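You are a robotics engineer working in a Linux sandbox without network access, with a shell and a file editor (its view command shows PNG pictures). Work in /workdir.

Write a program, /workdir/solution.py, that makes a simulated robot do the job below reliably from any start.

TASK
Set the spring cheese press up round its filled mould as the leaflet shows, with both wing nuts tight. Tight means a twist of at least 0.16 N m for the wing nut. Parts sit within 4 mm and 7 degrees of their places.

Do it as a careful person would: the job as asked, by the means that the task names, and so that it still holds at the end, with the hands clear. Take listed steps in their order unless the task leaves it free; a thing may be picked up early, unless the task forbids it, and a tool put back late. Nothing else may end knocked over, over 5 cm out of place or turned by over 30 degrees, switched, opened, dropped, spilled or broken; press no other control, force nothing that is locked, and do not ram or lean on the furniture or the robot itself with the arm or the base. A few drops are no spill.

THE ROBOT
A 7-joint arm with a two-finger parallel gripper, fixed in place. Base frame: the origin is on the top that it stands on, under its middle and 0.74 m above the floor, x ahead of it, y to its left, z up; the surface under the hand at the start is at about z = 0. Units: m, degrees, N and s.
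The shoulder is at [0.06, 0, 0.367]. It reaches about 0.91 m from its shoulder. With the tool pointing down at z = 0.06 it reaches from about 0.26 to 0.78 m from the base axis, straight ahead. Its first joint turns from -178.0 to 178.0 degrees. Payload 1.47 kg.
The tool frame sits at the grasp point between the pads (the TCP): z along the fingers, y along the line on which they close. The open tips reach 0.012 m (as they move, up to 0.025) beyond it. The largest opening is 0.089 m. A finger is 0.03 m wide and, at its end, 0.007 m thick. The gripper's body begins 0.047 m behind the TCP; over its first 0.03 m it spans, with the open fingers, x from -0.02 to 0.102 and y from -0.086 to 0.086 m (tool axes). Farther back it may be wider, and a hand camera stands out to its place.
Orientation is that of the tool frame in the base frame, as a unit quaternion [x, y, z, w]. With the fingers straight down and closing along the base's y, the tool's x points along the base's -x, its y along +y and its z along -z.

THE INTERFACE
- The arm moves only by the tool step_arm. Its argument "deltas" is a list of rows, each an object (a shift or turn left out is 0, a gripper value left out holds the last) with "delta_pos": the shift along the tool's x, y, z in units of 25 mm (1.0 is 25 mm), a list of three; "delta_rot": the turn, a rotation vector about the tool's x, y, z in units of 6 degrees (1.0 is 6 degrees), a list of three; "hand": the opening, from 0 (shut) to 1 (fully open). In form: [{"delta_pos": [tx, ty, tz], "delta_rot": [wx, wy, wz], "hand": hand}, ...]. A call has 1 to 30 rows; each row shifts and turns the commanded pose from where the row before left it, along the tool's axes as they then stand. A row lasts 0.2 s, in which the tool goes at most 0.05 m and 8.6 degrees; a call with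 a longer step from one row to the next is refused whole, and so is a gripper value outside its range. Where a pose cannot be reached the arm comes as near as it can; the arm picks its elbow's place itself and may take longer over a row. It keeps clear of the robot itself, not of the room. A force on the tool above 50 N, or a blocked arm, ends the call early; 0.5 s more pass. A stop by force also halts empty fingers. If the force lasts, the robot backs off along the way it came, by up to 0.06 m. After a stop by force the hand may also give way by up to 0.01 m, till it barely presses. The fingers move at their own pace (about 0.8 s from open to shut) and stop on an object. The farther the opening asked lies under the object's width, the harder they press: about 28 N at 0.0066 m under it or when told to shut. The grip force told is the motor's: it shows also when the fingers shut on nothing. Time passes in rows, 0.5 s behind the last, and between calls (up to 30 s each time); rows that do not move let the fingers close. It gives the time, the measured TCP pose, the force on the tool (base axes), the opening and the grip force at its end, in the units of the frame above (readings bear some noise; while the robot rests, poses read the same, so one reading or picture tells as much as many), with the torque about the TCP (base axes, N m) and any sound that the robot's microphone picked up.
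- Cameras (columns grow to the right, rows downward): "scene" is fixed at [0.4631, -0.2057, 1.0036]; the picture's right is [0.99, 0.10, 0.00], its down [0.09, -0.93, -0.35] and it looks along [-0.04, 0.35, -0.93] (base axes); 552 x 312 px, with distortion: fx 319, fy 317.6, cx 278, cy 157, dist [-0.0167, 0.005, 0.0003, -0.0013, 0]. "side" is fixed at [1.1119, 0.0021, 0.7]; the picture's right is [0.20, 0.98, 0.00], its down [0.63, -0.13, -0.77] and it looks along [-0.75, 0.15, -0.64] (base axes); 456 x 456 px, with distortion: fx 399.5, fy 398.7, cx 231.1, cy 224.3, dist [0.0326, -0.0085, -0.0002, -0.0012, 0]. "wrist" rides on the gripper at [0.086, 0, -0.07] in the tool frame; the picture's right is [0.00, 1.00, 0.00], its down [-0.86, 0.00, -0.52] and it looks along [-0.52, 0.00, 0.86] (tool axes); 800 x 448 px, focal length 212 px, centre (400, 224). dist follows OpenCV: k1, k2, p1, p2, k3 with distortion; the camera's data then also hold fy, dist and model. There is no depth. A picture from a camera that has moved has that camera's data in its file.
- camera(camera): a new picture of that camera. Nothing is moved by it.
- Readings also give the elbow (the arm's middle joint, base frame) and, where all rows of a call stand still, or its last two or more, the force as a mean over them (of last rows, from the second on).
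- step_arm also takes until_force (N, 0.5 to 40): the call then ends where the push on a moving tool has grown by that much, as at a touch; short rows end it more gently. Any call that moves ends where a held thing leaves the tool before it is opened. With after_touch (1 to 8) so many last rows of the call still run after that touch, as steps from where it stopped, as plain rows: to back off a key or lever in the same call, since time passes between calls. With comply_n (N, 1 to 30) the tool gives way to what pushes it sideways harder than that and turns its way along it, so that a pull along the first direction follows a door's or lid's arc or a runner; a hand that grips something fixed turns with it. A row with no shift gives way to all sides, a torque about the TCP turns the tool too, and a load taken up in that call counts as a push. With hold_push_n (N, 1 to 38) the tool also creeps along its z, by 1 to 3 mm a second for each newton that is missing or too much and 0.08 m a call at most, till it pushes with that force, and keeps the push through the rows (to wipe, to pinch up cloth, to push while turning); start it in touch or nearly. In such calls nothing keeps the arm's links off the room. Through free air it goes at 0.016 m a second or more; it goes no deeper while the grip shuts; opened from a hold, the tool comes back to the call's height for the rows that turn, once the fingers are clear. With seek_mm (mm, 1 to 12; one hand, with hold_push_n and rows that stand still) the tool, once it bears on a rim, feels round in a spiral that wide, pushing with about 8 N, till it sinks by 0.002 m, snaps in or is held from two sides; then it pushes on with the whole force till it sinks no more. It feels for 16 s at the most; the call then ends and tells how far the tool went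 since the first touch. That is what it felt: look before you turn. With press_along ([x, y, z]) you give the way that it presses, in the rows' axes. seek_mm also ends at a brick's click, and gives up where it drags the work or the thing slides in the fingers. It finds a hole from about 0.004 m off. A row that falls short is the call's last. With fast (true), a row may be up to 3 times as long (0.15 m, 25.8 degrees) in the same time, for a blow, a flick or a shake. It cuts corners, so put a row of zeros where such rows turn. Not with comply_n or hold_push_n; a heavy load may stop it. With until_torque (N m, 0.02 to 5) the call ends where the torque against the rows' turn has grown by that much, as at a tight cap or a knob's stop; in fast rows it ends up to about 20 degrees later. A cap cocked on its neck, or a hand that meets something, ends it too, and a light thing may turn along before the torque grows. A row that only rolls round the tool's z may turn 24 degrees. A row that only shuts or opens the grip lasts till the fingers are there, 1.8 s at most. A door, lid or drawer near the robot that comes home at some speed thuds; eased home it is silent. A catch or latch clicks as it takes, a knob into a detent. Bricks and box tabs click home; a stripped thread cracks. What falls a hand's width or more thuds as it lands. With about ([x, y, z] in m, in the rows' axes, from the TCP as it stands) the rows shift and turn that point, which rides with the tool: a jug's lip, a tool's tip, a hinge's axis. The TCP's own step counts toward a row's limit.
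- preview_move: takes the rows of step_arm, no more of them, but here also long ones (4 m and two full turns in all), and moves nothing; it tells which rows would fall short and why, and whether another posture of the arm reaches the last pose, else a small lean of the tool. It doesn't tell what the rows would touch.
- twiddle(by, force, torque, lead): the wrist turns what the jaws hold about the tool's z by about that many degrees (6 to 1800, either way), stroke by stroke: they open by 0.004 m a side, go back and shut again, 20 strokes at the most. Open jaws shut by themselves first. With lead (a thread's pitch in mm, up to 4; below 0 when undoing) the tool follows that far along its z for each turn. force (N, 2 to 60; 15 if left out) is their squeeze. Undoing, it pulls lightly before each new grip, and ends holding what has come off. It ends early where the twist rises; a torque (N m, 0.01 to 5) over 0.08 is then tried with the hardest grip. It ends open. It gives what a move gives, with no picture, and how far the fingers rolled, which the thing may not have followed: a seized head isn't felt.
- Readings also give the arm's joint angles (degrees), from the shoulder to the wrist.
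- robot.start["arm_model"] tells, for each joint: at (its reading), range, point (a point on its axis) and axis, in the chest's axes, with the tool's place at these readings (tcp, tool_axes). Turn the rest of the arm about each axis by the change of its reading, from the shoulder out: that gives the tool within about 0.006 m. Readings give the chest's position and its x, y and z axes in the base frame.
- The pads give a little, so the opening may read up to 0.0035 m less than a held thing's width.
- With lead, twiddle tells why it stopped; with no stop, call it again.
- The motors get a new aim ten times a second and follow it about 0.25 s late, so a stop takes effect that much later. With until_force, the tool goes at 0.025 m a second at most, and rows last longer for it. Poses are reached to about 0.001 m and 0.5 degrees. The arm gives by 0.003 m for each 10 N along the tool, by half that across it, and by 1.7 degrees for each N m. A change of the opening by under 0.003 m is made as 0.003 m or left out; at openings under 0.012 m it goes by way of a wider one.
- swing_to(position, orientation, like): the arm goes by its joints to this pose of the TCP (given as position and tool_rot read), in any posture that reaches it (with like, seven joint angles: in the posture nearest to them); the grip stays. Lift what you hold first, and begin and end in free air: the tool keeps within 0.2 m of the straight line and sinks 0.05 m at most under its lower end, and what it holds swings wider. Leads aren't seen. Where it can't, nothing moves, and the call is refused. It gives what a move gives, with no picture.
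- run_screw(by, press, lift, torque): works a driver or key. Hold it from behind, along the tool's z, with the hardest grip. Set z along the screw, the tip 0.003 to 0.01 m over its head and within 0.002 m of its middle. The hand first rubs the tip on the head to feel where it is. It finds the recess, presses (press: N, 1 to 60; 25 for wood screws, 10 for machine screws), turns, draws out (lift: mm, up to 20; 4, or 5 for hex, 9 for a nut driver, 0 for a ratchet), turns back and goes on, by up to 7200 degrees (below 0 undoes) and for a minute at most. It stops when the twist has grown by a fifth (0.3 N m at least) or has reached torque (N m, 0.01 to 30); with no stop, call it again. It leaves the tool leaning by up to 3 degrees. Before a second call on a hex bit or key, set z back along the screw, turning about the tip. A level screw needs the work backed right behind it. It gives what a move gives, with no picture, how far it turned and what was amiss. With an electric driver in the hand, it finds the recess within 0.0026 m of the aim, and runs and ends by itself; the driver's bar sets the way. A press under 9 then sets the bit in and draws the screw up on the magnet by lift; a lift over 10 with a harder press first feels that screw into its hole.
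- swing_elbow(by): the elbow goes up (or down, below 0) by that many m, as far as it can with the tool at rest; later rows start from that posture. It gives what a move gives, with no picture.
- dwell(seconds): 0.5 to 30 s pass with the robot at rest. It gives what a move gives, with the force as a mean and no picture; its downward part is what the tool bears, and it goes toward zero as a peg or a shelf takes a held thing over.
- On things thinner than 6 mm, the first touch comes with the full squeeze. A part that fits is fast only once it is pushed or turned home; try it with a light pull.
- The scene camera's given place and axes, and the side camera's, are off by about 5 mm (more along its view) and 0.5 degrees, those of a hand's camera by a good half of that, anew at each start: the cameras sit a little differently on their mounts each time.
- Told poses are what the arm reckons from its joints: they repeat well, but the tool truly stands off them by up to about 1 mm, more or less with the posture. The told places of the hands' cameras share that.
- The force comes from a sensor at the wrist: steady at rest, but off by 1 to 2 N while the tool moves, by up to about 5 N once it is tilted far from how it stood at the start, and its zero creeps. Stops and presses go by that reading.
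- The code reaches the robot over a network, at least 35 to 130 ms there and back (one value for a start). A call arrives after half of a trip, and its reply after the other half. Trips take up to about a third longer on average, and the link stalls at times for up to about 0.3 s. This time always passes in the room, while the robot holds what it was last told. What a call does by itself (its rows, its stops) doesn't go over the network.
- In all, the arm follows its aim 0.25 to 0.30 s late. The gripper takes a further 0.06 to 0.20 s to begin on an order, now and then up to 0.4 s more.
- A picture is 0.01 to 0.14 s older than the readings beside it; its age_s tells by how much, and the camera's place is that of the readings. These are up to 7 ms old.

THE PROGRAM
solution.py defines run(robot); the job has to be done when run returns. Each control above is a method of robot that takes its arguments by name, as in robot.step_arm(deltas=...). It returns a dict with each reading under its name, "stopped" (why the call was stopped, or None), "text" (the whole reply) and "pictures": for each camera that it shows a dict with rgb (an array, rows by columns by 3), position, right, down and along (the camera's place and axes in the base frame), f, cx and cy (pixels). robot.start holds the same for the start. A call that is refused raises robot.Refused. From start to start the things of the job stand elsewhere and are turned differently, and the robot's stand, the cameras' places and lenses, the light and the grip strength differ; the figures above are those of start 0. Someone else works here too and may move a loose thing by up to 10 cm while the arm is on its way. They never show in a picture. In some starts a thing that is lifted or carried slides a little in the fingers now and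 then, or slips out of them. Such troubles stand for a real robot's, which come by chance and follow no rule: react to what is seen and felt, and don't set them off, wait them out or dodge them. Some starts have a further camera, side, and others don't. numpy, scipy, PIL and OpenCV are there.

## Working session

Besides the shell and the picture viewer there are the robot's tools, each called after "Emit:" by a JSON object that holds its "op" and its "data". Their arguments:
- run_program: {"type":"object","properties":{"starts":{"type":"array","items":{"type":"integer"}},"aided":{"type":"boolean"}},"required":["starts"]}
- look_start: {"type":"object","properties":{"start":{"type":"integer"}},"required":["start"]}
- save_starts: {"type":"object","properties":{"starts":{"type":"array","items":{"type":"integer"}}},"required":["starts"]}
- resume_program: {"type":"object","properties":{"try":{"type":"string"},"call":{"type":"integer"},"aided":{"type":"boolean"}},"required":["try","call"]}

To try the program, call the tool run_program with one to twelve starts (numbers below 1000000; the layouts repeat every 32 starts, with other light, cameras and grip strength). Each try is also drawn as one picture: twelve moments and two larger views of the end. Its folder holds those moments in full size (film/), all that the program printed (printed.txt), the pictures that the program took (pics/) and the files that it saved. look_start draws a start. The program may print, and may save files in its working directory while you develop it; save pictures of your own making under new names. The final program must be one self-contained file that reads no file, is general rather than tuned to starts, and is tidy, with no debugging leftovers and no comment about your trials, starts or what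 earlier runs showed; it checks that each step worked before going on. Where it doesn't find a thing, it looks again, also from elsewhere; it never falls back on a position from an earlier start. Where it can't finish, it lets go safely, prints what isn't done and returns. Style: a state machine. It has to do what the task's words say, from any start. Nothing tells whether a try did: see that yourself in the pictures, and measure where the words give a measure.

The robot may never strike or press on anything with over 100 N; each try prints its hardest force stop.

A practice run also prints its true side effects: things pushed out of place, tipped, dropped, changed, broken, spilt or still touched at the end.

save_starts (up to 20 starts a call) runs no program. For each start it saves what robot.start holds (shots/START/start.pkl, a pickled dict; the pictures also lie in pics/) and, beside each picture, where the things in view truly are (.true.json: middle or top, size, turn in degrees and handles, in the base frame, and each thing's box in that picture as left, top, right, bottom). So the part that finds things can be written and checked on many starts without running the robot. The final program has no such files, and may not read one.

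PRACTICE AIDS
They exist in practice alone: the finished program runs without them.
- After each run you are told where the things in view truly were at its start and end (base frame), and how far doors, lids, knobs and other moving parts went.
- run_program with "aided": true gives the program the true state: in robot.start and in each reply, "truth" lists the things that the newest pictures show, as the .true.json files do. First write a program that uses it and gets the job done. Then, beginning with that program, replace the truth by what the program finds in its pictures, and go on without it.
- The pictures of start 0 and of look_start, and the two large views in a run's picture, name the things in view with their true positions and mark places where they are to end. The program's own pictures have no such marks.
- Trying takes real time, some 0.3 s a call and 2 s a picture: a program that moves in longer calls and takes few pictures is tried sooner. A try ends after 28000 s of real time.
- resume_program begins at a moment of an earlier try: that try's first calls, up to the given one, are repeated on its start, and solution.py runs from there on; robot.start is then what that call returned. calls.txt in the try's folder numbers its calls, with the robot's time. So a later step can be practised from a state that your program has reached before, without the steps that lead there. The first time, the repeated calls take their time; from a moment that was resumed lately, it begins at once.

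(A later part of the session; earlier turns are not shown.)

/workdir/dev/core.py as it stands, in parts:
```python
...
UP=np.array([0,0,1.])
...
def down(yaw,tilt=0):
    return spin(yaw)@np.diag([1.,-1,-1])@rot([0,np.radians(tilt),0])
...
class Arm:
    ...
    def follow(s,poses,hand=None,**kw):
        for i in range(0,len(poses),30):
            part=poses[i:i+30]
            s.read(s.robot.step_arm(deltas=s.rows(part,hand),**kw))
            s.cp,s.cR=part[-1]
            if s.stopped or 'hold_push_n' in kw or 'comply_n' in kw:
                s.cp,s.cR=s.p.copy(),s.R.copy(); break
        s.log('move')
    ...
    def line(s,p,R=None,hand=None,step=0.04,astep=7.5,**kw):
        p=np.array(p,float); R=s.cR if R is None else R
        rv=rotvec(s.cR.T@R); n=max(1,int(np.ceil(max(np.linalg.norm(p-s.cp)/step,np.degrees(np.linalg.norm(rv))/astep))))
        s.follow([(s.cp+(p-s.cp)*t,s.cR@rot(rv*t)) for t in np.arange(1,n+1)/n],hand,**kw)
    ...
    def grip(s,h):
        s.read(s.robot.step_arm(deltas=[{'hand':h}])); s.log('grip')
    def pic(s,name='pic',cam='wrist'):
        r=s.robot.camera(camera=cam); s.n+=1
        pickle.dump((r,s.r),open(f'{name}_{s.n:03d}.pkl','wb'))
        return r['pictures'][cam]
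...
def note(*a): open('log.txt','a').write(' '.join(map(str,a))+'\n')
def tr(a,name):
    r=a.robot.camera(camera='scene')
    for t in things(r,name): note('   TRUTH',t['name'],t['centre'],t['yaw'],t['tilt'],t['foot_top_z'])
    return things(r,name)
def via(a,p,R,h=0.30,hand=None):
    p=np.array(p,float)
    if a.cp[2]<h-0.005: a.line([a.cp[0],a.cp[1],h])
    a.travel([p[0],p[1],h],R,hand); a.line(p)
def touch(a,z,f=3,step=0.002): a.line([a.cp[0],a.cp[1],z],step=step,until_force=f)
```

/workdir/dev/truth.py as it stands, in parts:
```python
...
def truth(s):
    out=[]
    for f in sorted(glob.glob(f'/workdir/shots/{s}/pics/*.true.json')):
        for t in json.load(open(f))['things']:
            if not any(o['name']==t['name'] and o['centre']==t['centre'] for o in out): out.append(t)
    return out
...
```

```bash
cd /workdir; cat dev/vis.py; cat dev/show.py dev/crop.py dev/truth.py; diff <(cat dev/core.py) solution.py | head -120
```

```text
class View:
    def __init__(s,pic,mount):
        s.rgb=pic['rgb']; s.f=pic['f']; s.c=np.array([pic['cx'],pic['cy']])-0.5
        C=Rot.from_matrix(np.array([pic['right'],pic['down'],pic['along']]).T).as_matrix()
        s.R=C@CAM_R.T; s.p=np.array(pic['position'])-s.R@CAM_P; s.mount=mount
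        L=np.log(cv2.GaussianBlur(s.rgb.astype(np.float32),(0,0),0.8)+4)
        s.luma=L.mean(2); w=L[...,0]-0.5*(L[...,1]+L[...,2])
        soft=cv2.GaussianBlur(w,(0,0),1.5)
        h,e=np.histogram(soft[:370][s.luma[:370]>3.7],bins=np.arange(-0.4,0.2,0.01)); h=ndimage.gaussian_filter1d(h.astype(float),1.5)
        pk=[i for i in range(1,len(h)-1) if h[i]>=h[i-1] and h[i]>=h[i+1] and h[i]>0.15*h.max()]
        s.w0=float(e[pk[0]]+0.005); s.warm=w-s.w0
        s.table=(soft-s.w0<0.1)
    def camera(s,mount=None):
        m=s.mount if mount is None else mount
        return s.p+s.R@(CAM_P+m[:3]),s.R@CAM_R@rot(m[3:])
    def project(s,P,mount=None):
        c,C=s.camera(mount); Q=(np.asarray(P)-c)@C
        return Q[...,:2]/np.maximum(Q[...,2:],1e-3)*s.f+s.c
    def ground(s,uv,z=0,mount=None):
        c,C=s.camera(mount); uv=np.asarray(uv,float)
        d=np.concatenate([(uv-s.c)/s.f,np.ones(uv.shape[:-1]+(1,))],-1)@C.T
        return c+d*((z-c[2])/np.minimum(d[...,2:],-1e-3))
def sample(img,uv,border=0):
    uv=np.asarray(uv,np.float32); sh=uv.shape[:-1]
    if uv.ndim==3: return cv2.remap(img,uv,None,cv2.INTER_LINEAR,borderValue=border)
    return cv2.remap(img,uv.reshape(-1,1,2),None,cv2.INTER_LINEAR,borderValue=border).reshape(sh+img.shape[2:])
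def grid(centre,half,cell,z=0):
    t=np.arange(-half,half+cell/2,cell); X,Y=np.meshgrid(centre[0]+t,centre[1]+t)
    return np.dstack([X,Y,np.full_like(X,z)])
def calibrate(views,centre,mount,verbose=False):
    cell=1.5*MM; G=grid(centre,0.5,cell)
    for it in range(2):
        tops=[]
        for v in views:
            uv=v.project(G); ok=sample(cv2.erode(v.table.astype(np.uint8),np.ones((5,5))).astype(np.float32),uv)>0.99
            c,_=v.camera(); ok&=np.linalg.norm(G-c,axis=2)<1.7*c[2]
            g=sample(v.luma,uv)*ok; m=ok.astype(np.float32)
            blur=lambda sg: cv2.GaussianBlur(g,(0,0),sg)/(cv2.GaussianBlur(m,(0,0),sg)+1e-4)
            band=(blur(1.0)-blur(4))*ok
            tops.append((np.clip(128+127*np.tanh(band*15),0,255).astype(np.uint8),cv2.erode(ok.astype(np.uint8),np.ones((25,25)))))
        pairs=[]
        for i in range(len(views)):
            for j in range(i):
                both=tops[i][1]&tops[j][1]
                pts=cv2.goodFeaturesToTrack(tops[i][0],60,0.02,15,mask=both,blockSize=15)
                if pts is None: continue
                to,st,err=cv2.calcOpticalFlowPyrLK(tops[i][0],tops[j][0],pts,None,winSize=(31,31),maxLevel=1-it)
                keep=st.ravel()>0
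                a,b=[np.c_[G[0,0,:2]+x.reshape(-1,2)[keep]*cell,np.zeros(keep.sum())] for x in (pts,to)]
                pairs.append((views[i],views[i].project(a),views[j],views[j].project(b)))
        def res(m):
            return np.concatenate([(v.ground(a,0,m)-w.ground(b,0,m))[:,:2].ravel() for v,a,w,b in pairs]+[m[:3]*0.2,m[3:]*0.1])/MM
        fit=optimize.least_squares(res,mount.copy(),loss='cauchy',f_scale=0.7,x_scale=MM)
        mount[:]=fit.x
        if verbose: print(' n',len(fit.fun)//2,'med res',np.median(np.abs(fit.fun)).round(2),'in',np.mean(np.abs(fit.fun)<1.5).round(2),(mount[:3]/MM).round(2),np.degrees(mount[3:]).round(3))
def ring(r,z,n=48):
    a=np.linspace(0,2*np.pi,n,endpoint=False); c,s=np.cos(a),np.sin(a)
    return np.c_[r*c,r*s,np.full(n,z)],np.c_[-s,c,0*a]
def seg(a,b,n=20):
    a,b=np.array(a,float),np.array(b,float); t=(np.arange(n)[:,None]+0.5)/n
    return a+(b-a)*t,np.tile((b-a)/np.linalg.norm(b-a),(n,1))

def grads(v):
    if not hasattr(v,'g'):
        f=cv2.GaussianBlur(v.rgb.astype(np.float32),(0,0),0.6); n=cv2.GaussianBlur(f.mean(2),(0,0),6)[...,None]+25
        v.g=[cv2.Sobel(f,cv2.CV_32F,1,0)/(8*n),cv2.Sobel(f,cv2.CV_32F,0,1)/(8*n)]
    return v.g
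def bil(img,uv):
    x=np.clip(uv[...,0],0,img.shape[1]-1.001); y=np.clip(uv[...,1],0,img.shape[0]-1.001)
    i=y.astype(int); j=x.astype(int); a=(y-i); b=(x-j)
    if img.ndim==3: a=a[...,None]; b=b[...,None]
    return (img[i,j]*(1-b)+img[i,j+1]*b)*(1-a)+(img[i+1,j]*(1-b)+img[i+1,j+1]*b)*a
def edge_strength(v,P,T):
    uv=v.project(P); t=v.project(P+T*1e-4)-uv; t/=np.linalg.norm(t,axis=-1,keepdims=True)+1e-12
    gx,gy=grads(v)
    return np.linalg.norm(bil(gx,uv)*t[...,1:]-bil(gy,uv)*t[...,:1],axis=-1)
def cat(*xs): return np.vstack([x[0] for x in xs]),np.vstack([x[1] for x in xs])
def flanks(eye,r,z0,z1,n=20,at=(0,0)):
    e=eye[:2]-at; a=np.arctan2(e[1],e[0]); b=np.arccos(min(1,r/np.hypot(*e)))
    return cat(*[seg((at[0]+r*np.cos(a+k*b),at[1]+r*np.sin(a+k*b),z0),(at[0]+r*np.cos(a+k*b),at[1]+r*np.sin(a+k*b),z1),n) for k in (-1,1)])
def near_arc(eye,r,z,n=48):
    P,T=ring(r,z,n); k=((eye-P)[:,:2]*P[:,:2]).sum(1)>0
    return P[k],T[k]
def maxi(f,x0,step,tries=6):
    rng=np.random.default_rng(0); best=None; n=len(x0)
    for k in range(tries):
        x=np.array(x0,float)+rng.normal(size=n)*step*(k>0)
        r=optimize.minimize(lambda x:-f(x),x,method='Nelder-Mead',options=dict(initial_simplex=x+np.vstack([np.zeros(n),np.eye(n)*step]),xatol=0.02,fatol=1e-5,maxfev=1500))
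        if best is None or r.fun<best.fun: best=r
    return best.x.round(2),round(-best.fun,3)
import sys,pickle,cv2,numpy as np
def load(f):
    r,s=pickle.load(open(f,'rb')); return list(r['pictures'].values())[0],s,r
if __name__=='__main__':
    out=sys.argv[1]; cols=int(sys.argv[2]); ims=[]
    for f in sys.argv[3:]:
        im=load(f)[0]['rgb'][:,:,::-1].copy() if f.endswith('pkl') else cv2.imread(f)
        if im.shape[:2]!=(448,800): im=cv2.resize(im,(800,448))
        cv2.putText(im,f.split('/')[-1],(5,440),0,0.6,(0,0,255),1); ims.append(im)
    while len(ims)%cols: ims.append(ims[0]*0)
    cv2.imwrite(out,np.vstack([np.hstack(ims[i:i+cols]) for i in range(0,len(ims),cols)]))
import sys,cv2,numpy as np
sys.path.insert(0,'/workdir/dev')
from show import load
out=sys.argv[1]; cols=int(sys.argv[2]); x0,y0,x1,y1,k=map(int,sys.argv[3].split(',')); ims=[]
for f in sys.argv[4:]:
    im=load(f)[0]['rgb'][:,:,::-1].copy() if f.endswith('pkl') else cv2.imread(f)
    im=cv2.resize(im[y0:y1,x0:x1],None,fx=k,fy=k,interpolation=cv2.INTER_CUBIC)
    cv2.putText(im,f.split('/')[-1],(5,15),0,0.5,(0,0,255),1); ims.append(im)
while len(ims)%cols: ims.append(ims[0]*0)
cv2.imwrite(out,np.vstack([np.hstack(ims[i:i+cols]) for i in range(0,len(ims),cols)]))
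import json, glob, numpy as np
def truth(s):
    out=[]
    for f in sorted(glob.glob(f'/workdir/shots/{s}/pics/*.true.json')):
        for t in json.load(open(f))['things']:
            if not any(o['name']==t['name'] and o['centre']==t['centre'] for o in out): out.append(t)
    return out
if __name__=='__main__':
    import collections
    sizes=collections.defaultdict(list)
    for s in range(32):
        T=truth(s)
        print(s,len(T),' '.join(f"{t['name'].split()[-1][:4]}({t['centre'][0]:.2f},{t['centre'][1]:.2f};{np.hypot(*t['centre'][:2]):.2f}{',T' if t['tilt'] else ''})" for t in sorted(T,key=lambda t:t['name'])))
        for t in T: sizes[t['name']].append((tuple(t['size']),t['tilt'],tuple(t['foot_top_z'])))
    for k,v in sizes.items(): print(k,collections.Counter(v))
95a96,120
> def run(robot):
>     a=Arm(robot); k=a.kin
>     for yaw,h in ((11,1),(11,0.2),(101,0.2),(-79,1)):
>         a.travel([0.72,0.08,0.36],down(yaw-22,0),h/1.0); a.pic('hand','side')
>     B=np.array([0.3669,0.3116,0]); Y=-87.8
>     # dish
>     d=np.array([0.1925,0.119,0]); az=k.azimuth(d); yaw=az+90
>     R=down(yaw); g=d+0.052*level(az); off=R.T@(g-d)
>     via(a,g+UP*0.09,R,hand=0.3); a.pic('dish')
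>     a.line(g+UP*(0.008+0.025)); a.pic('dish'); a.grip(0); a.pic('dish')
>     a.line(g+UP*0.08); a.pic('dish'); tr(a,'dish')
>     R=down(Y+180); g=B+R@off
>     via(a,g+UP*0.12,R); a.pic('dish'); tr(a,'dish')
>     a.line(g+UP*0.08); touch(a,0.055); a.grip(0.2); a.pic('dish'); tr(a,'dish')
>     # mould
>     m=np.array([0.1353,0.3686,0]); R=down(k.azimuth(m))
>     via(a,m+UP*0.10,R,hand=1); a.line(m+UP*0.055); a.pic('mould'); a.grip(0.8)
>     a.line(m+UP*0.10); a.pic('mould')
>     R=down(Y+135)
>     via(a,B+UP*0.13,R); a.pic('mould'); tr(a,'mould'); touch(a,0.08); a.grip(1); tr(a,'mould')
>     a.line([a.cp[0],a.cp[1],0.3])
>     f=np.array(tr(a,'follower')[0]['centre'])*[1,1,0]; R=down(k.azimuth(f))
>     via(a,f+UP*0.10,R,hand=0.7,h=0.27);  f=np.array(tr(a,'follower')[0]['centre'])*[1,1,0]; a.line(f+UP*0.10); a.pic('foll')
>     a.line(f+UP*0.05); a.grip(0.2); a.line(f+UP*0.1); a.pic('foll')
>     via(a,B+UP*0.17,down(Y+135),h=0.29); a.pic('foll'); tr(a,'mould'); tr(a,'foll'); tr(a,'base')
```

View /workdir/start0/pics/000_side.png

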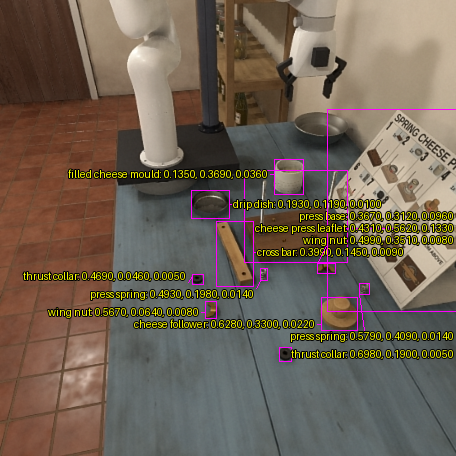

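```bash
cd /workdir; tail -8 runs/008_start0/calls.txt; tail -30 runs/008_start0/log.txt; ls runs/008_start0 runs/005_start0 runs/004_start0 runs/006_start0; python3 -c "
import sys; sys.path.insert(0,'dev')
from truth import truth
for t in truth(0): print(t)
"
```

```text
56 83.2 s camera
57 85.0 s step_arm
58 87.0 s step_arm
59 88.2 s step_arm
60 88.3 s camera
61 88.4 s camera
62 88.5 s camera
63 88.6 s camera
44.1 grip p [0.4198 0.3143 0.0651] err [ 0.  -0.1 -0.1] [0. 0. 0.] F [-0.2  0.3 -0.1] T [-0.05 -0.02  0.01] w 0.0179 0.1 [  76.   69.  -61.   92. -112.  -62.   83.]  
   TRUTH drip dish [0.368, 0.311, 0.042] -23.0 0 [0.032, 0.052]
46.1 move p [0.4189 0.3136 0.3004] err [-0.9 -0.8  0.4] [ 0.2  0.  -0. ] F [ 0.1  0.2 -0.5] T [-0.04  0.    0.01] w 0.0179 0.1 [  79.   54.  -76.   81. -128.  -85.   93.]  
53.0 move p [0.1346 0.3683 0.3002] err [-0.7 -0.3  0.2] [ 0.2  0.1 -0.2] F [ 0.2 -0.1 -0.4] T [-0.01  0.03 -0.01] w 0.0885 0.1 [ 80. -16.  -2. 138.  -0.  58.   1.]  
54.6 move p [0.1348 0.3693 0.1004] err [-0.5  0.7  0.4] [ 0.2 -0.  -0.4] F [ 0.1  0.  -0.3] T [ 0.    0.02 -0.01] w 0.0885 0.0 [ 78.  12.   0. 148.  -0.  20.   0.]  
55.6 move p [0.1349 0.3692 0.055 ] err [-0.4  0.6  0. ] [ 0.2 -0.  -0.4] F [-0.2  0.3 -0.4] T [-0.05 -0.02  0.  ] w 0.0885 0.0 [ 80.  21.  -1. 147.   2.  12.  -1.]  
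56.7 grip p [0.1348 0.3692 0.0551] err [-0.5  0.6  0.1] [ 0.2 -0.  -0.4] F [ 0.2  0.2 -0.5] T [ 0.04  0.08 -0.02] w 0.0832 27.7 [ 80.  21.  -1. 147.   2.  12.  -1.]  
57.9 move p [0.1351 0.3688 0.1   ] err [-0.2  0.2  0. ] [ 0.2 -0.  -0.4] F [ 0.   0.1 -4.4] T [-0.03  0.01  0.  ] w 0.0832 27.4 [ 80.  12.  -2. 148.   1.  19.  -0.]  
60.3 move p [0.135  0.37   0.3003] err [-0.3  1.4  0.3] [ 0.2  0.1 -0.4] F [ 0.1  0.2 -4.3] T [-0.03  0.02  0.  ] w 0.0832 27.5 [ 81. -16.  -2. 138.  -1.  58.   1.]  
63.0 move p [0.3658 0.3117 0.2999] err [-1.1  0.1 -0.1] [ 0.1  0.  -0.1] F [ 0.2  0.1 -4.4] T [-0.02  0.02 -0.01] w 0.0832 28.0 [ 62.  -5. -16. 127.  -1.  58.  -0.]  
65.3 move p [0.3666 0.3114 0.1296] err [-0.3 -0.2 -0.4] [ 0.1  0.  -0.2] F [ 0.2  0.3 -4.6] T [-0.07  0.04  0.01] w 0.0832 27.7 [ 63.  16. -17. 136.   9.  30.  -8.]  
   TRUTH filled cheese mould [0.366, 0.311, 0.111] 153.0 0 [0.075, 0.147]
70.5 move p [0.3673 0.3118 0.09  ] err [0. 0. 0.] [0. 0. 0.] F [ 0.   0.3 -3.1] T [-0.03 -0.05  0.01] w 0.0832 28.0 [ 61.  22. -14. 135.  13.  24. -11.] stopped in row 22: the force on the tool changed by as much as was asked; the commanded pose now lies on the row's line, as far along as the tool got 
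71.7 grip p [0.3673 0.3118 0.09  ] err [0. 0. 0.] [0. 0. 0.] F [-0.4  0.   0. ] T [-0.02 -0.07  0.  ] w 0.0889 0.0 [ 61.  22. -14. 135.  13.  24. -11.]  
   TRUTH filled cheese mould [0.367, 0.312, 0.071] 153.0 0 [0.035, 0.107]
73.7 move p [0.3661 0.3114 0.2998] err [-1.2 -0.4 -0.2] [-0.  -0.   0.1] F [ 0.1  0.  -0.4] T [0.   0.03 0.  ] w 0.0889 0.1 [ 62.  -5. -16. 127.  -2.  58.  -0.]  
   TRUTH cheese follower [0.628, 0.33, 0.022] 28.0 0 [0.0, 0.044]
76.0 move p [0.6271 0.3289 0.2698] err [-0.9 -1.1 -0.2] [ 0.1  0.  -0. ] F [-0.4  0.  -0.9] T [-0.02 -0.05  0.  ] w 0.0619 0.0 [ 43.  42. -20.  68.  14.  72.  -7.]  
77.8 move p [0.6274 0.3297 0.0999] err [-0.6 -0.3 -0.1] [ 0.  -0.1 -0. ] F [ 0.  -0.1 -0.4] T [0.   0.01 0.01] w 0.0619 0.1 [ 43.  54. -18.  76.  18.  53. -10.]  
   TRUTH cheese follower [0.628, 0.33, 0.022] 28.0 0 [0.0, 0.044]
78.7 move p [0.6273 0.3299 0.1003] err [-0.7 -0.1  0.3] [ 0.  -0.1  0.1] F [0.1 0.1 0. ] T [-0.03  0.02  0.01] w 0.0619 0.1 [ 43.  54. -18.  76.  18.  53. -10.]  
80.5 move p [0.6265 0.3294 0.05  ] err [-1.5 -0.6  0. ] [ 0.  -0.1  0.1] F [-0.4  0.1 -0.3] T [-0.02 -0.04  0.  ] w 0.0619 0.0 [ 42.  60. -16.  75.  19.  48. -10.]  
82.0 grip p [0.6267 0.3295 0.0503] err [-1.3 -0.5  0.3] [ 0.  -0.1  0.1] F [-0.4 -0.2  0. ] T [ 0.01 -0.06  0.  ] w 0.0334 28.2 [ 42.  60. -16.  75.  19.  48. -10.]  
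83.1 move p [0.6271 0.3292 0.0999] err [-0.9 -0.8 -0.1] [ 0.  -0.1  0.1] F [-0.1  0.4 -0.9] T [-0.06 -0.01  0.  ] w 0.0334 28.2 [ 42.  54. -17.  76.  18.  52. -10.]  
85.0 move p [0.6263 0.3293 0.2897] err [-1.7 -0.7 -0.3] [ 0.1 -0.1  0.1] F [ 0.   0.  -0.9] T [-0.01  0.    0.01] w 0.0334 27.2 [ 43.  42. -21.  66.  14.  75.  -7.]  
87.0 move p [0.3652 0.3112 0.2893] err [-1.7 -0.4 -0.7] [-0.3  0.  -0.1] F [-0.1  0.4 -0.8] T [-0.08 -0.02  0.01] w 0.0331 27.8 [ 59.  -4. -13. 128.  -1.  56.  -1.]  
88.2 move p [0.3657 0.3105 0.1697] err [-1.2 -1.1 -0.3] [-0.1 -0.  -0.2] F [ 0.1 -0.1 -0.7] T [0.   0.03 0.01] w 0.0331 27.4 [ 58.   9. -12. 135.   3.  36.  -4.]  
   TRUTH filled cheese mould [0.367, 0.312, 0.071] 153.0 0 [0.035, 0.107]
   TRUTH cheese follower [0.367, 0.313, 0.141] 41.0 0 [0.119, 0.163]
   TRUTH press base [0.367, 0.312, 0.096] -88.0 0 [0.0, 0.193]
runs/004_start0:
calls.txt
film
film.png
pics
printed.txt
solution.py
wrist_001.pkl
wrist_002.pkl
wrist_003.pkl

runs/005_start0:
bar_011.pkl
bar_012.pkl
base_002.pkl
base_003.pkl
base_004.pkl
calls.txt
collar_015.pkl
collar_016.pkl
collar_019.pkl
collar_020.pkl
dish_005.pkl
dish_006.pkl
film
film.png
fing_025.pkl
fing_026.pkl
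fing_027.pkl
fing_028.pkl
follower_009.pkl
follower_010.pkl
high_001.pkl
mould_007.pkl
mould_008.pkl
nut_021.pkl
nut_022.pkl
nut_023.pkl
nut_024.pkl
pics
printed.txt
solution.py
spring_013.pkl
spring_014.pkl
spring_017.pkl
spring_018.pkl

runs/006_start0:
calls.txt
film
film.png
pics
printed.txt
solution.py

runs/008_start0:
calls.txt
dish_005.pkl
dish_006.pkl
dish_007.pkl
dish_008.pkl
dish_009.pkl
dish_010.pkl
film
film.png
foll_014.pkl
foll_015.pkl
foll_016.pkl
hand_001.pkl
hand_002.pkl
hand_003.pkl
hand_004.pkl
log.txt
mould_011.pkl
mould_012.pkl
mould_013.pkl
pics
printed.txt
solution.py
{'name': 'press base', 'centre': [0.367, 0.312, 0.096], 'size': [0.23, 0.144, 0.193], 'yaw': -88.0, 'tilt': 0, 'foot_top_z': [0.0, 0.193], 'box': [244, 62, 290, 148]}
{'name': 'drip dish', 'centre': [0.193, 0.119, 0.01], 'size': [0.108, 0.108, 0.02], 'yaw': 16.0, 'tilt': 0, 'foot_top_z': [0.0, 0.02], 'box': [192, 146, 226, 178]}
{'name': 'filled cheese mould', 'centre': [0.135, 0.369, 0.036], 'size': [0.084, 0.084, 0.072], 'yaw': -176.0, 'tilt': 0, 'foot_top_z': [0.0, 0.072], 'box': [190, 76, 218, 108]}
{'name': 'cheese follower', 'centre': [0.628, 0.33, 0.022], 'size': [0.076, 0.076, 0.044], 'yaw': 28.0, 'tilt': 0, 'foot_top_z': [0.0, 0.044], 'box': [331, 109, 354, 129]}
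{'name': 'cross bar', 'centre': [0.399, 0.145, 0.009], 'size': [0.216, 0.03, 0.018], 'yaw': 6.0, 'tilt': 0, 'foot_top_z': [0.0, 0.018], 'box': [239, 156, 304, 167]}
{'name': 'press spring', 'centre': [0.579, 0.409, 0.014], 'size': [0.015, 0.015, 0.028], 'yaw': 105.0, 'tilt': 0, 'foot_top_z': [0.0, 0.028], 'box': [327, 93, 333, 101]}
{'name': 'thrust collar', 'centre': [0.469, 0.046, 0.005], 'size': [0.024, 0.024, 0.009], 'yaw': -141.0, 'tilt': 0, 'foot_top_z': [0.0, 0.009], 'box': [286, 189, 294, 197]}
{'name': 'press spring', 'centre': [0.493, 0.198, 0.014], 'size': [0.015, 0.015, 0.028], 'yaw': -140.0, 'tilt': 0, 'foot_top_z': [0.0, 0.028], 'box': [298, 146, 303, 152]}
{'name': 'thrust collar', 'centre': [0.698, 0.19, 0.005], 'size': [0.024, 0.024, 0.009], 'yaw': -28.0, 'tilt': 0, 'foot_top_z': [0.0, 0.009], 'box': [358, 155, 366, 162]}
{'name': 'wing nut', 'centre': [0.567, 0.064, 0.008], 'size': [0.042, 0.016, 0.021], 'yaw': -16.0, 'tilt': 90, 'foot_top_z': [0.0, 0.016], 'box': [314, 186, 326, 195]}
{'name': 'wing nut', 'centre': [0.499, 0.351, 0.008], 'size': [0.042, 0.016, 0.021], 'yaw': 73.0, 'tilt': 90, 'foot_top_z': [0.0, 0.016], 'box': [303, 106, 311, 115]}
{'name': 'cheese press leaflet', 'centre': [0.431, 0.562, 0.133], 'size': [0.42, 0.193, 0.265], 'yaw': 0.0, 'tilt': 0, 'foot_top_z': [0.0, 0.265], 'box': [230, -2, 365, 87]}
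```

```bash
cd /workdir; python3 dev/show.py dev/v.png 2 runs/004_start0/wrist_001.pkl runs/004_start0/wrist_002.pkl runs/005_start0/nut_021.pkl runs/005_start0/nut_022.pkl runs/008_start0/foll_016.pkl runs/008_start0/dish_009.pkl
```

```text
(no output)
```

View /workdir/dev/v.png

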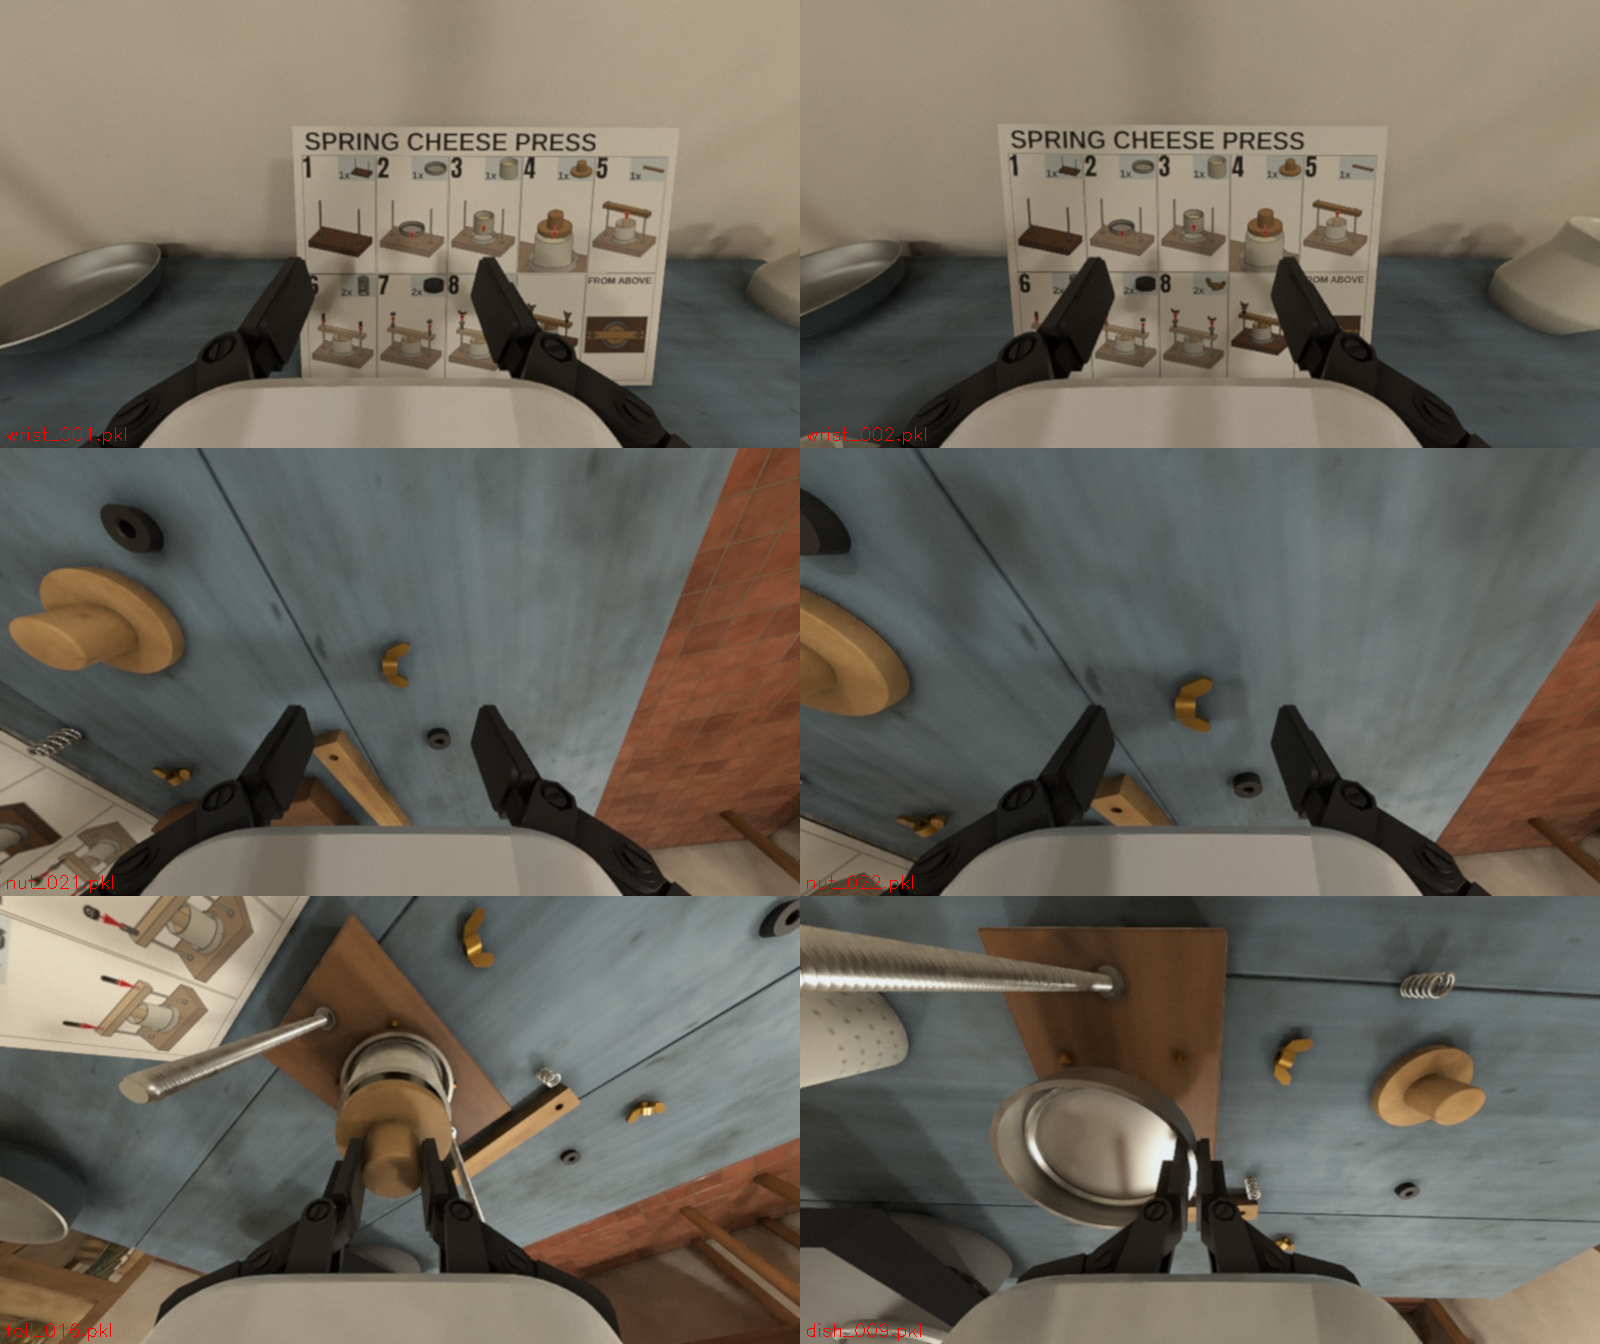

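```bash
cd /workdir; cat dev/core.py > solution.py; cat >> solution.py <<'EOF'
def settle(a,p):
    for i in range(2):
        e=np.array(p)-a.p
        if np.linalg.norm(e[:2])<0.0003: break
        goal=a.cp+e
        a.follow([(goal+UP*0.003,a.cR),(goal,a.cR)])
def run(robot):
    a=Arm(robot); k=a.kin
    B=np.array([0.3669,0.3116,0]); Y=-87.8
    settle(a,[0.3657,0.3092,0.165]); tr(a,'foll'); a.pic('foll')
    touch(a,0.125); tr(a,'foll'); a.pic('foll')
    if a.p[2]>0.145:
        a.follow([(a.cp,a.cR)]*3,hold_push_n=6,seek_mm=3); note(a.r['text']); tr(a,'foll')
        touch(a,0.125)
    a.grip(0.55); tr(a,'foll'); a.line([a.cp[0],a.cp[1],0.3])
    b=np.array(tr(a,'bar')[0]['centre'])*[1,1,0]; R=down(6)
    via(a,b+UP*0.1,R,hand=0.55); a.pic('bar'); a.line(b+UP*0.031); settle(a,b+UP*0.031); a.grip(0.2); a.pic('bar')
    a.line(b+UP*0.1); a.pic('bar'); tr(a,'bar')
    via(a,B+UP*0.245,down(Y+180),h=0.3); a.pic('bar'); tr(a,'bar'); settle(a,B+UP*0.23); a.pic('bar'); tr(a,'bar')
    touch(a,0.15); a.pic('bar'); tr(a,'bar')
    if a.p[2]>0.2:
        a.follow([(a.cp,a.cR)]*3,hold_push_n=6,seek_mm=3); note(a.r['text']); tr(a,'bar')
        touch(a,0.15); tr(a,'bar'); a.pic('bar')
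EOF
```

```text
(no output)
```

Emit:
{"op": "resume_program", "data": {"try": "008_start0", "call": 59, "aided": true}}

```text
start 0: the program ran to its end; ended at 142 s after 38 calls; force stops 0; side effects: press bar is still touched; picture: runs/009_start0/film.png
truly, at the start (base frame, m): press base middle [0.367, 0.312, 0.096], turned -88.0 degrees; drip dish middle [0.193, 0.119, 0.01], turned 16.0 degrees; filled cheese mould middle [0.135, 0.369, 0.036], turned -176.0 degrees; cheese follower middle [0.628, 0.33, 0.022], turned 28.0 degrees; cross bar middle [0.399, 0.145, 0.009], turned 6.0 degrees; press spring middle [0.579, 0.409, 0.014], turned 105.0 degrees; thrust collar middle [0.469, 0.046, 0.005], turned -141.0 degrees; press spring middle [0.493, 0.198, 0.014], turned -140.0 degrees; thrust collar middle [0.698, 0.19, 0.005], turned -28.0 degrees; wing nut middle [0.567, 0.064, 0.008], turned -16.0 degrees; wing nut middle [0.499, 0.351, 0.008], turned 73.0 degrees; cheese press leaflet middle [0.431, 0.562, 0.133], turned 0.0 degrees
truly, at the end (base frame, m): press base middle [0.367, 0.312, 0.096], turned -88.0 degrees; drip dish middle [0.367, 0.312, 0.042], turned -25.0 degrees; filled cheese mould middle [0.366, 0.313, 0.071], turned 150.0 degrees; cheese follower middle [0.366, 0.314, 0.103], turned 41.0 degrees; cross bar middle [0.368, 0.312, 0.134], turned 92.0 degrees; press spring middle [0.579, 0.409, 0.014], turned 105.0 degrees; thrust collar middle [0.469, 0.046, 0.005], turned -141.0 degrees; press spring middle [0.493, 0.198, 0.014], turned -140.0 degrees; thrust collar middle [0.698, 0.19, 0.005], turned -28.0 degrees; wing nut middle [0.567, 0.064, 0.008], turned -16.0 degrees; wing nut middle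 [0.499, 0.351, 0.008], turned 73.0 degrees; cheese press leaflet middle [0.431, 0.562, 0.133], turned 0.0 degrees
```

```bash
cd /workdir; cut -c1-230 runs/009_start0/log.txt; python3 dev/show.py dev/v.png 2 runs/009_start0/foll_002.pkl runs/009_start0/bar_00[3-8].pkl
```

```text
89.3 move p [0.366  0.3096 0.1646] err [ 0.3  0.4 -0.4] [0. 0. 0.] F [-0.2  0.  -0.9] T [-0.02 -0.02  0.  ] w 0.0331 27.6 [ 61.  10. -16. 136.   4.  35.  -5.]  
90.3 move p [0.3658 0.3089 0.1652] err [ 0.4  0.1 -0.2] [0. 0. 0.] F [-0.1  0.2 -1. ] T [-0.05 -0.02  0.01] w 0.0331 27.7 [ 61.  10. -16. 136.   4.  35.  -5.]  
   TRUTH cheese follower [0.367, 0.311, 0.136] 41.0 0 [0.114, 0.159]
92.4 move p [0.3656 0.3097 0.1559] err [0. 0. 0.] [0. 0. 0.] F [ 0.   0.1 -1. ] T [-0.03  0.   -0.01] w 0.0331 28.5 [ 61.  11. -15. 136.   5.  34.  -5.] stopped in row 7: the force on the tool changed by as much as was asked; the 
   TRUTH cheese follower [0.367, 0.311, 0.127] 41.0 0 [0.105, 0.15]
111.6 move p [0.364  0.3117 0.1316] err [0. 0. 0.] [0. 0. 0.] F [-1.1 -2.8  5.9] T [-0.12 -0.02  0.03] w 0.0331 28.8 [ 58.  15. -12. 136.   6.  30.  -6.]  
time_s: 111.6
position: [0.364, 0.3117, 0.1316]
tool_rot: [0.915, 0.404, 0.001, 0.0]
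wrist_force: [-1.1, -2.8, 5.9]
mean force: [-0.15, -0.1, 4.54]
torque: [-0.12, -0.02, 0.03]
width: 0.0331
finger_force: 28.8
joint angles: [58.3, 14.6, -12.0, 136.2, 5.9, 29.5, -6.2]
elbow: [0.1341, 0.0989, 0.6379]
joints allow a turn about the tool's z of: [210.0, -220.0]
the tool went since the first touch: [-0.0022, 0.002, -0.0001]
chest position: [0.0001, -0.0001, 0.3671]
chest axes: [[1.0, 0.0, 0.0001], [0.0, 1.0, 0.0001], [-0.0001, -0.0001, 1.0]]
   TRUTH cheese follower [0.365, 0.314, 0.103] 42.0 0 [0.081, 0.125]
112.7 move p [0.3642 0.312  0.1317] err [0. 0. 0.] [0. 0. 0.] F [-0.5 -0.4  0.6] T [ 0.01 -0.05  0.01] w 0.0331 27.2 [ 58.  15. -12. 136.   6.  30.  -6.] stopped in row 2: the force on the tool changed by as much as was asked; the
113.9 grip p [0.3641 0.3135 0.1312] err [-0.1  1.5 -0.5] [-0.   0.1  0. ] F [ 0.1 -0.1 -0.3] T [-0.01  0.03  0.01] w 0.049 0.0 [ 58.  15. -12. 136.   6.  30.  -6.]  
   TRUTH cheese follower [0.365, 0.314, 0.103] 41.0 0 [0.081, 0.125]
115.6 move p [0.364  0.3135 0.3005] err [-0.2  1.5  0.5] [ 0.  -0.1  0. ] F [0.  0.2 0. ] T [-0.05  0.01  0.  ] w 0.049 0.1 [ 58.  -5. -12. 127.  -1.  58.  -0.]  
   TRUTH cross bar [0.399, 0.145, 0.009] 6.0 0 [0.0, 0.018]
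117.5 move p [0.3986 0.1473 0.3006] err [-0.4  2.3  0.6] [-0.2  0.1  0.1] F [ 0.   0.3 -0.2] T [-0.07  0.    0.01] w 0.049 0.1 [ 45. -19. -20. 139.  -8.  59.  24.]  
119.1 move p [0.3983 0.1454 0.1009] err [-0.7  0.4  0.9] [-0.2  0.1  0.1] F [-0.1  0.5  0.1] T [-0.1  -0.03  0.01] w 0.049 0.0 [ 44.  11. -19. 150.  10.  20.  10.]  
120.2 move p [0.3979 0.1456 0.0311] err [-1.1  0.6  0.1] [-0.2  0.1  0.1] F [ 0.   0.  -0.3] T [-0.01  0.01  0.01] w 0.049 0.2 [ 35.  26.  -7. 147.  22.   8.   1.]  
121.2 move p [0.399  0.1456 0.0312] err [-1.1  1.2  0.3] [-0.2 -0.   0.1] F [-0.1  0.2 -0.4] T [-0.04 -0.01  0.  ] w 0.049 0.1 [ 35.  26.  -7. 146.  22.   8.   1.]  
122.2 move p [0.3994 0.1447 0.0311] err [-0.7  0.9  0.4] [-0.2 -0.   0.1] F [-0.3 -0.1  0. ] T [-0.01 -0.05  0.02] w 0.049 0.1 [ 35.  26.  -7. 147.  22.   8.   1.]  
123.4 grip p [0.3994 0.1446 0.031 ] err [-0.7  0.8  0.3] [-0.2 -0.   0.1] F [ 0.3  0.  -0.2] T [-0.03  0.05  0.01] w 0.03 27.8 [ 35.  26.  -7. 146.  22.   8.   1.]  
124.5 move p [0.398  0.1468 0.0998] err [-1.   1.8 -0.2] [-0.1 -0.   0.1] F [ 0.1 -0.1 -1.1] T [0.   0.01 0.02] w 0.03 27.7 [ 47.  12. -21. 150.  12.  20.   8.]  
   TRUTH cross bar [0.398, 0.147, 0.078] 6.0 0 [0.069, 0.087]
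126.3 move p [0.3982 0.147  0.3005] err [-0.8  2.   0.5] [-0.1 -0.   0.1] F [ 0.2 -0.1 -0.8] T [0.   0.02 0.01] w 0.03 27.6 [ 47. -19. -22. 139.  -8.  59.  24.]  
129.1 move p [0.3666 0.3135 0.3   ] err [-0.3  1.9  0. ] [-0.1  0.1  0.1] F [-0.1  0.1 -0.9] T [-0.03 -0.01  0.01] w 0.03 28.0 [ 63.  -4. -16. 126.  -1.  58. -46.]  
130.1 move p [0.3666 0.3138 0.2451] err [-0.3  2.2  0.1] [-0.1  0.1  0.1] F [ 0.2  0.3 -1.1] T [-0.04  0.03  0.  ] w 0.03 28.2 [ 62.   0. -16. 131.   0.  49. -47.]  
   TRUTH cross bar [0.367, 0.313, 0.223] 92.0 0 [0.214, 0.233]
131.2 move p [0.3665 0.3109 0.2293] err [-0.7  1.5 -0.6] [-0.2  0.1  0.1] F [-0.2  0.1 -1. ] T [-0.05 -0.03  0.  ] w 0.03 27.9 [ 62.   2. -16. 132.   1.  46. -47.]  
132.3 move p [0.3677 0.312  0.2301] err [ 0.1  1.9 -0.5] [-0.1  0.1  0.1] F [-0.2  0.  -0.9] T [-0.02 -0.03  0.02] w 0.03 28.0 [ 61.   2. -16. 132.   1.  46. -47.]  
   TRUTH cross bar [0.368, 0.312, 0.209] 92.0 0 [0.199, 0.218]
141.5 move p [0.3677 0.3119 0.1559] err [0. 0. 0.] [0. 0. 0.] F [-0.3 -0.3  0.3] T [ 0.   -0.01  0.03] w 0.03 28.4 [ 66.  12. -20. 135.   7.  34. -52.] stopped in row 9: the force on the tool changed by as much as was asked; the c
   TRUTH cross bar [0.368, 0.312, 0.134] 92.0 0 [0.125, 0.143]
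```

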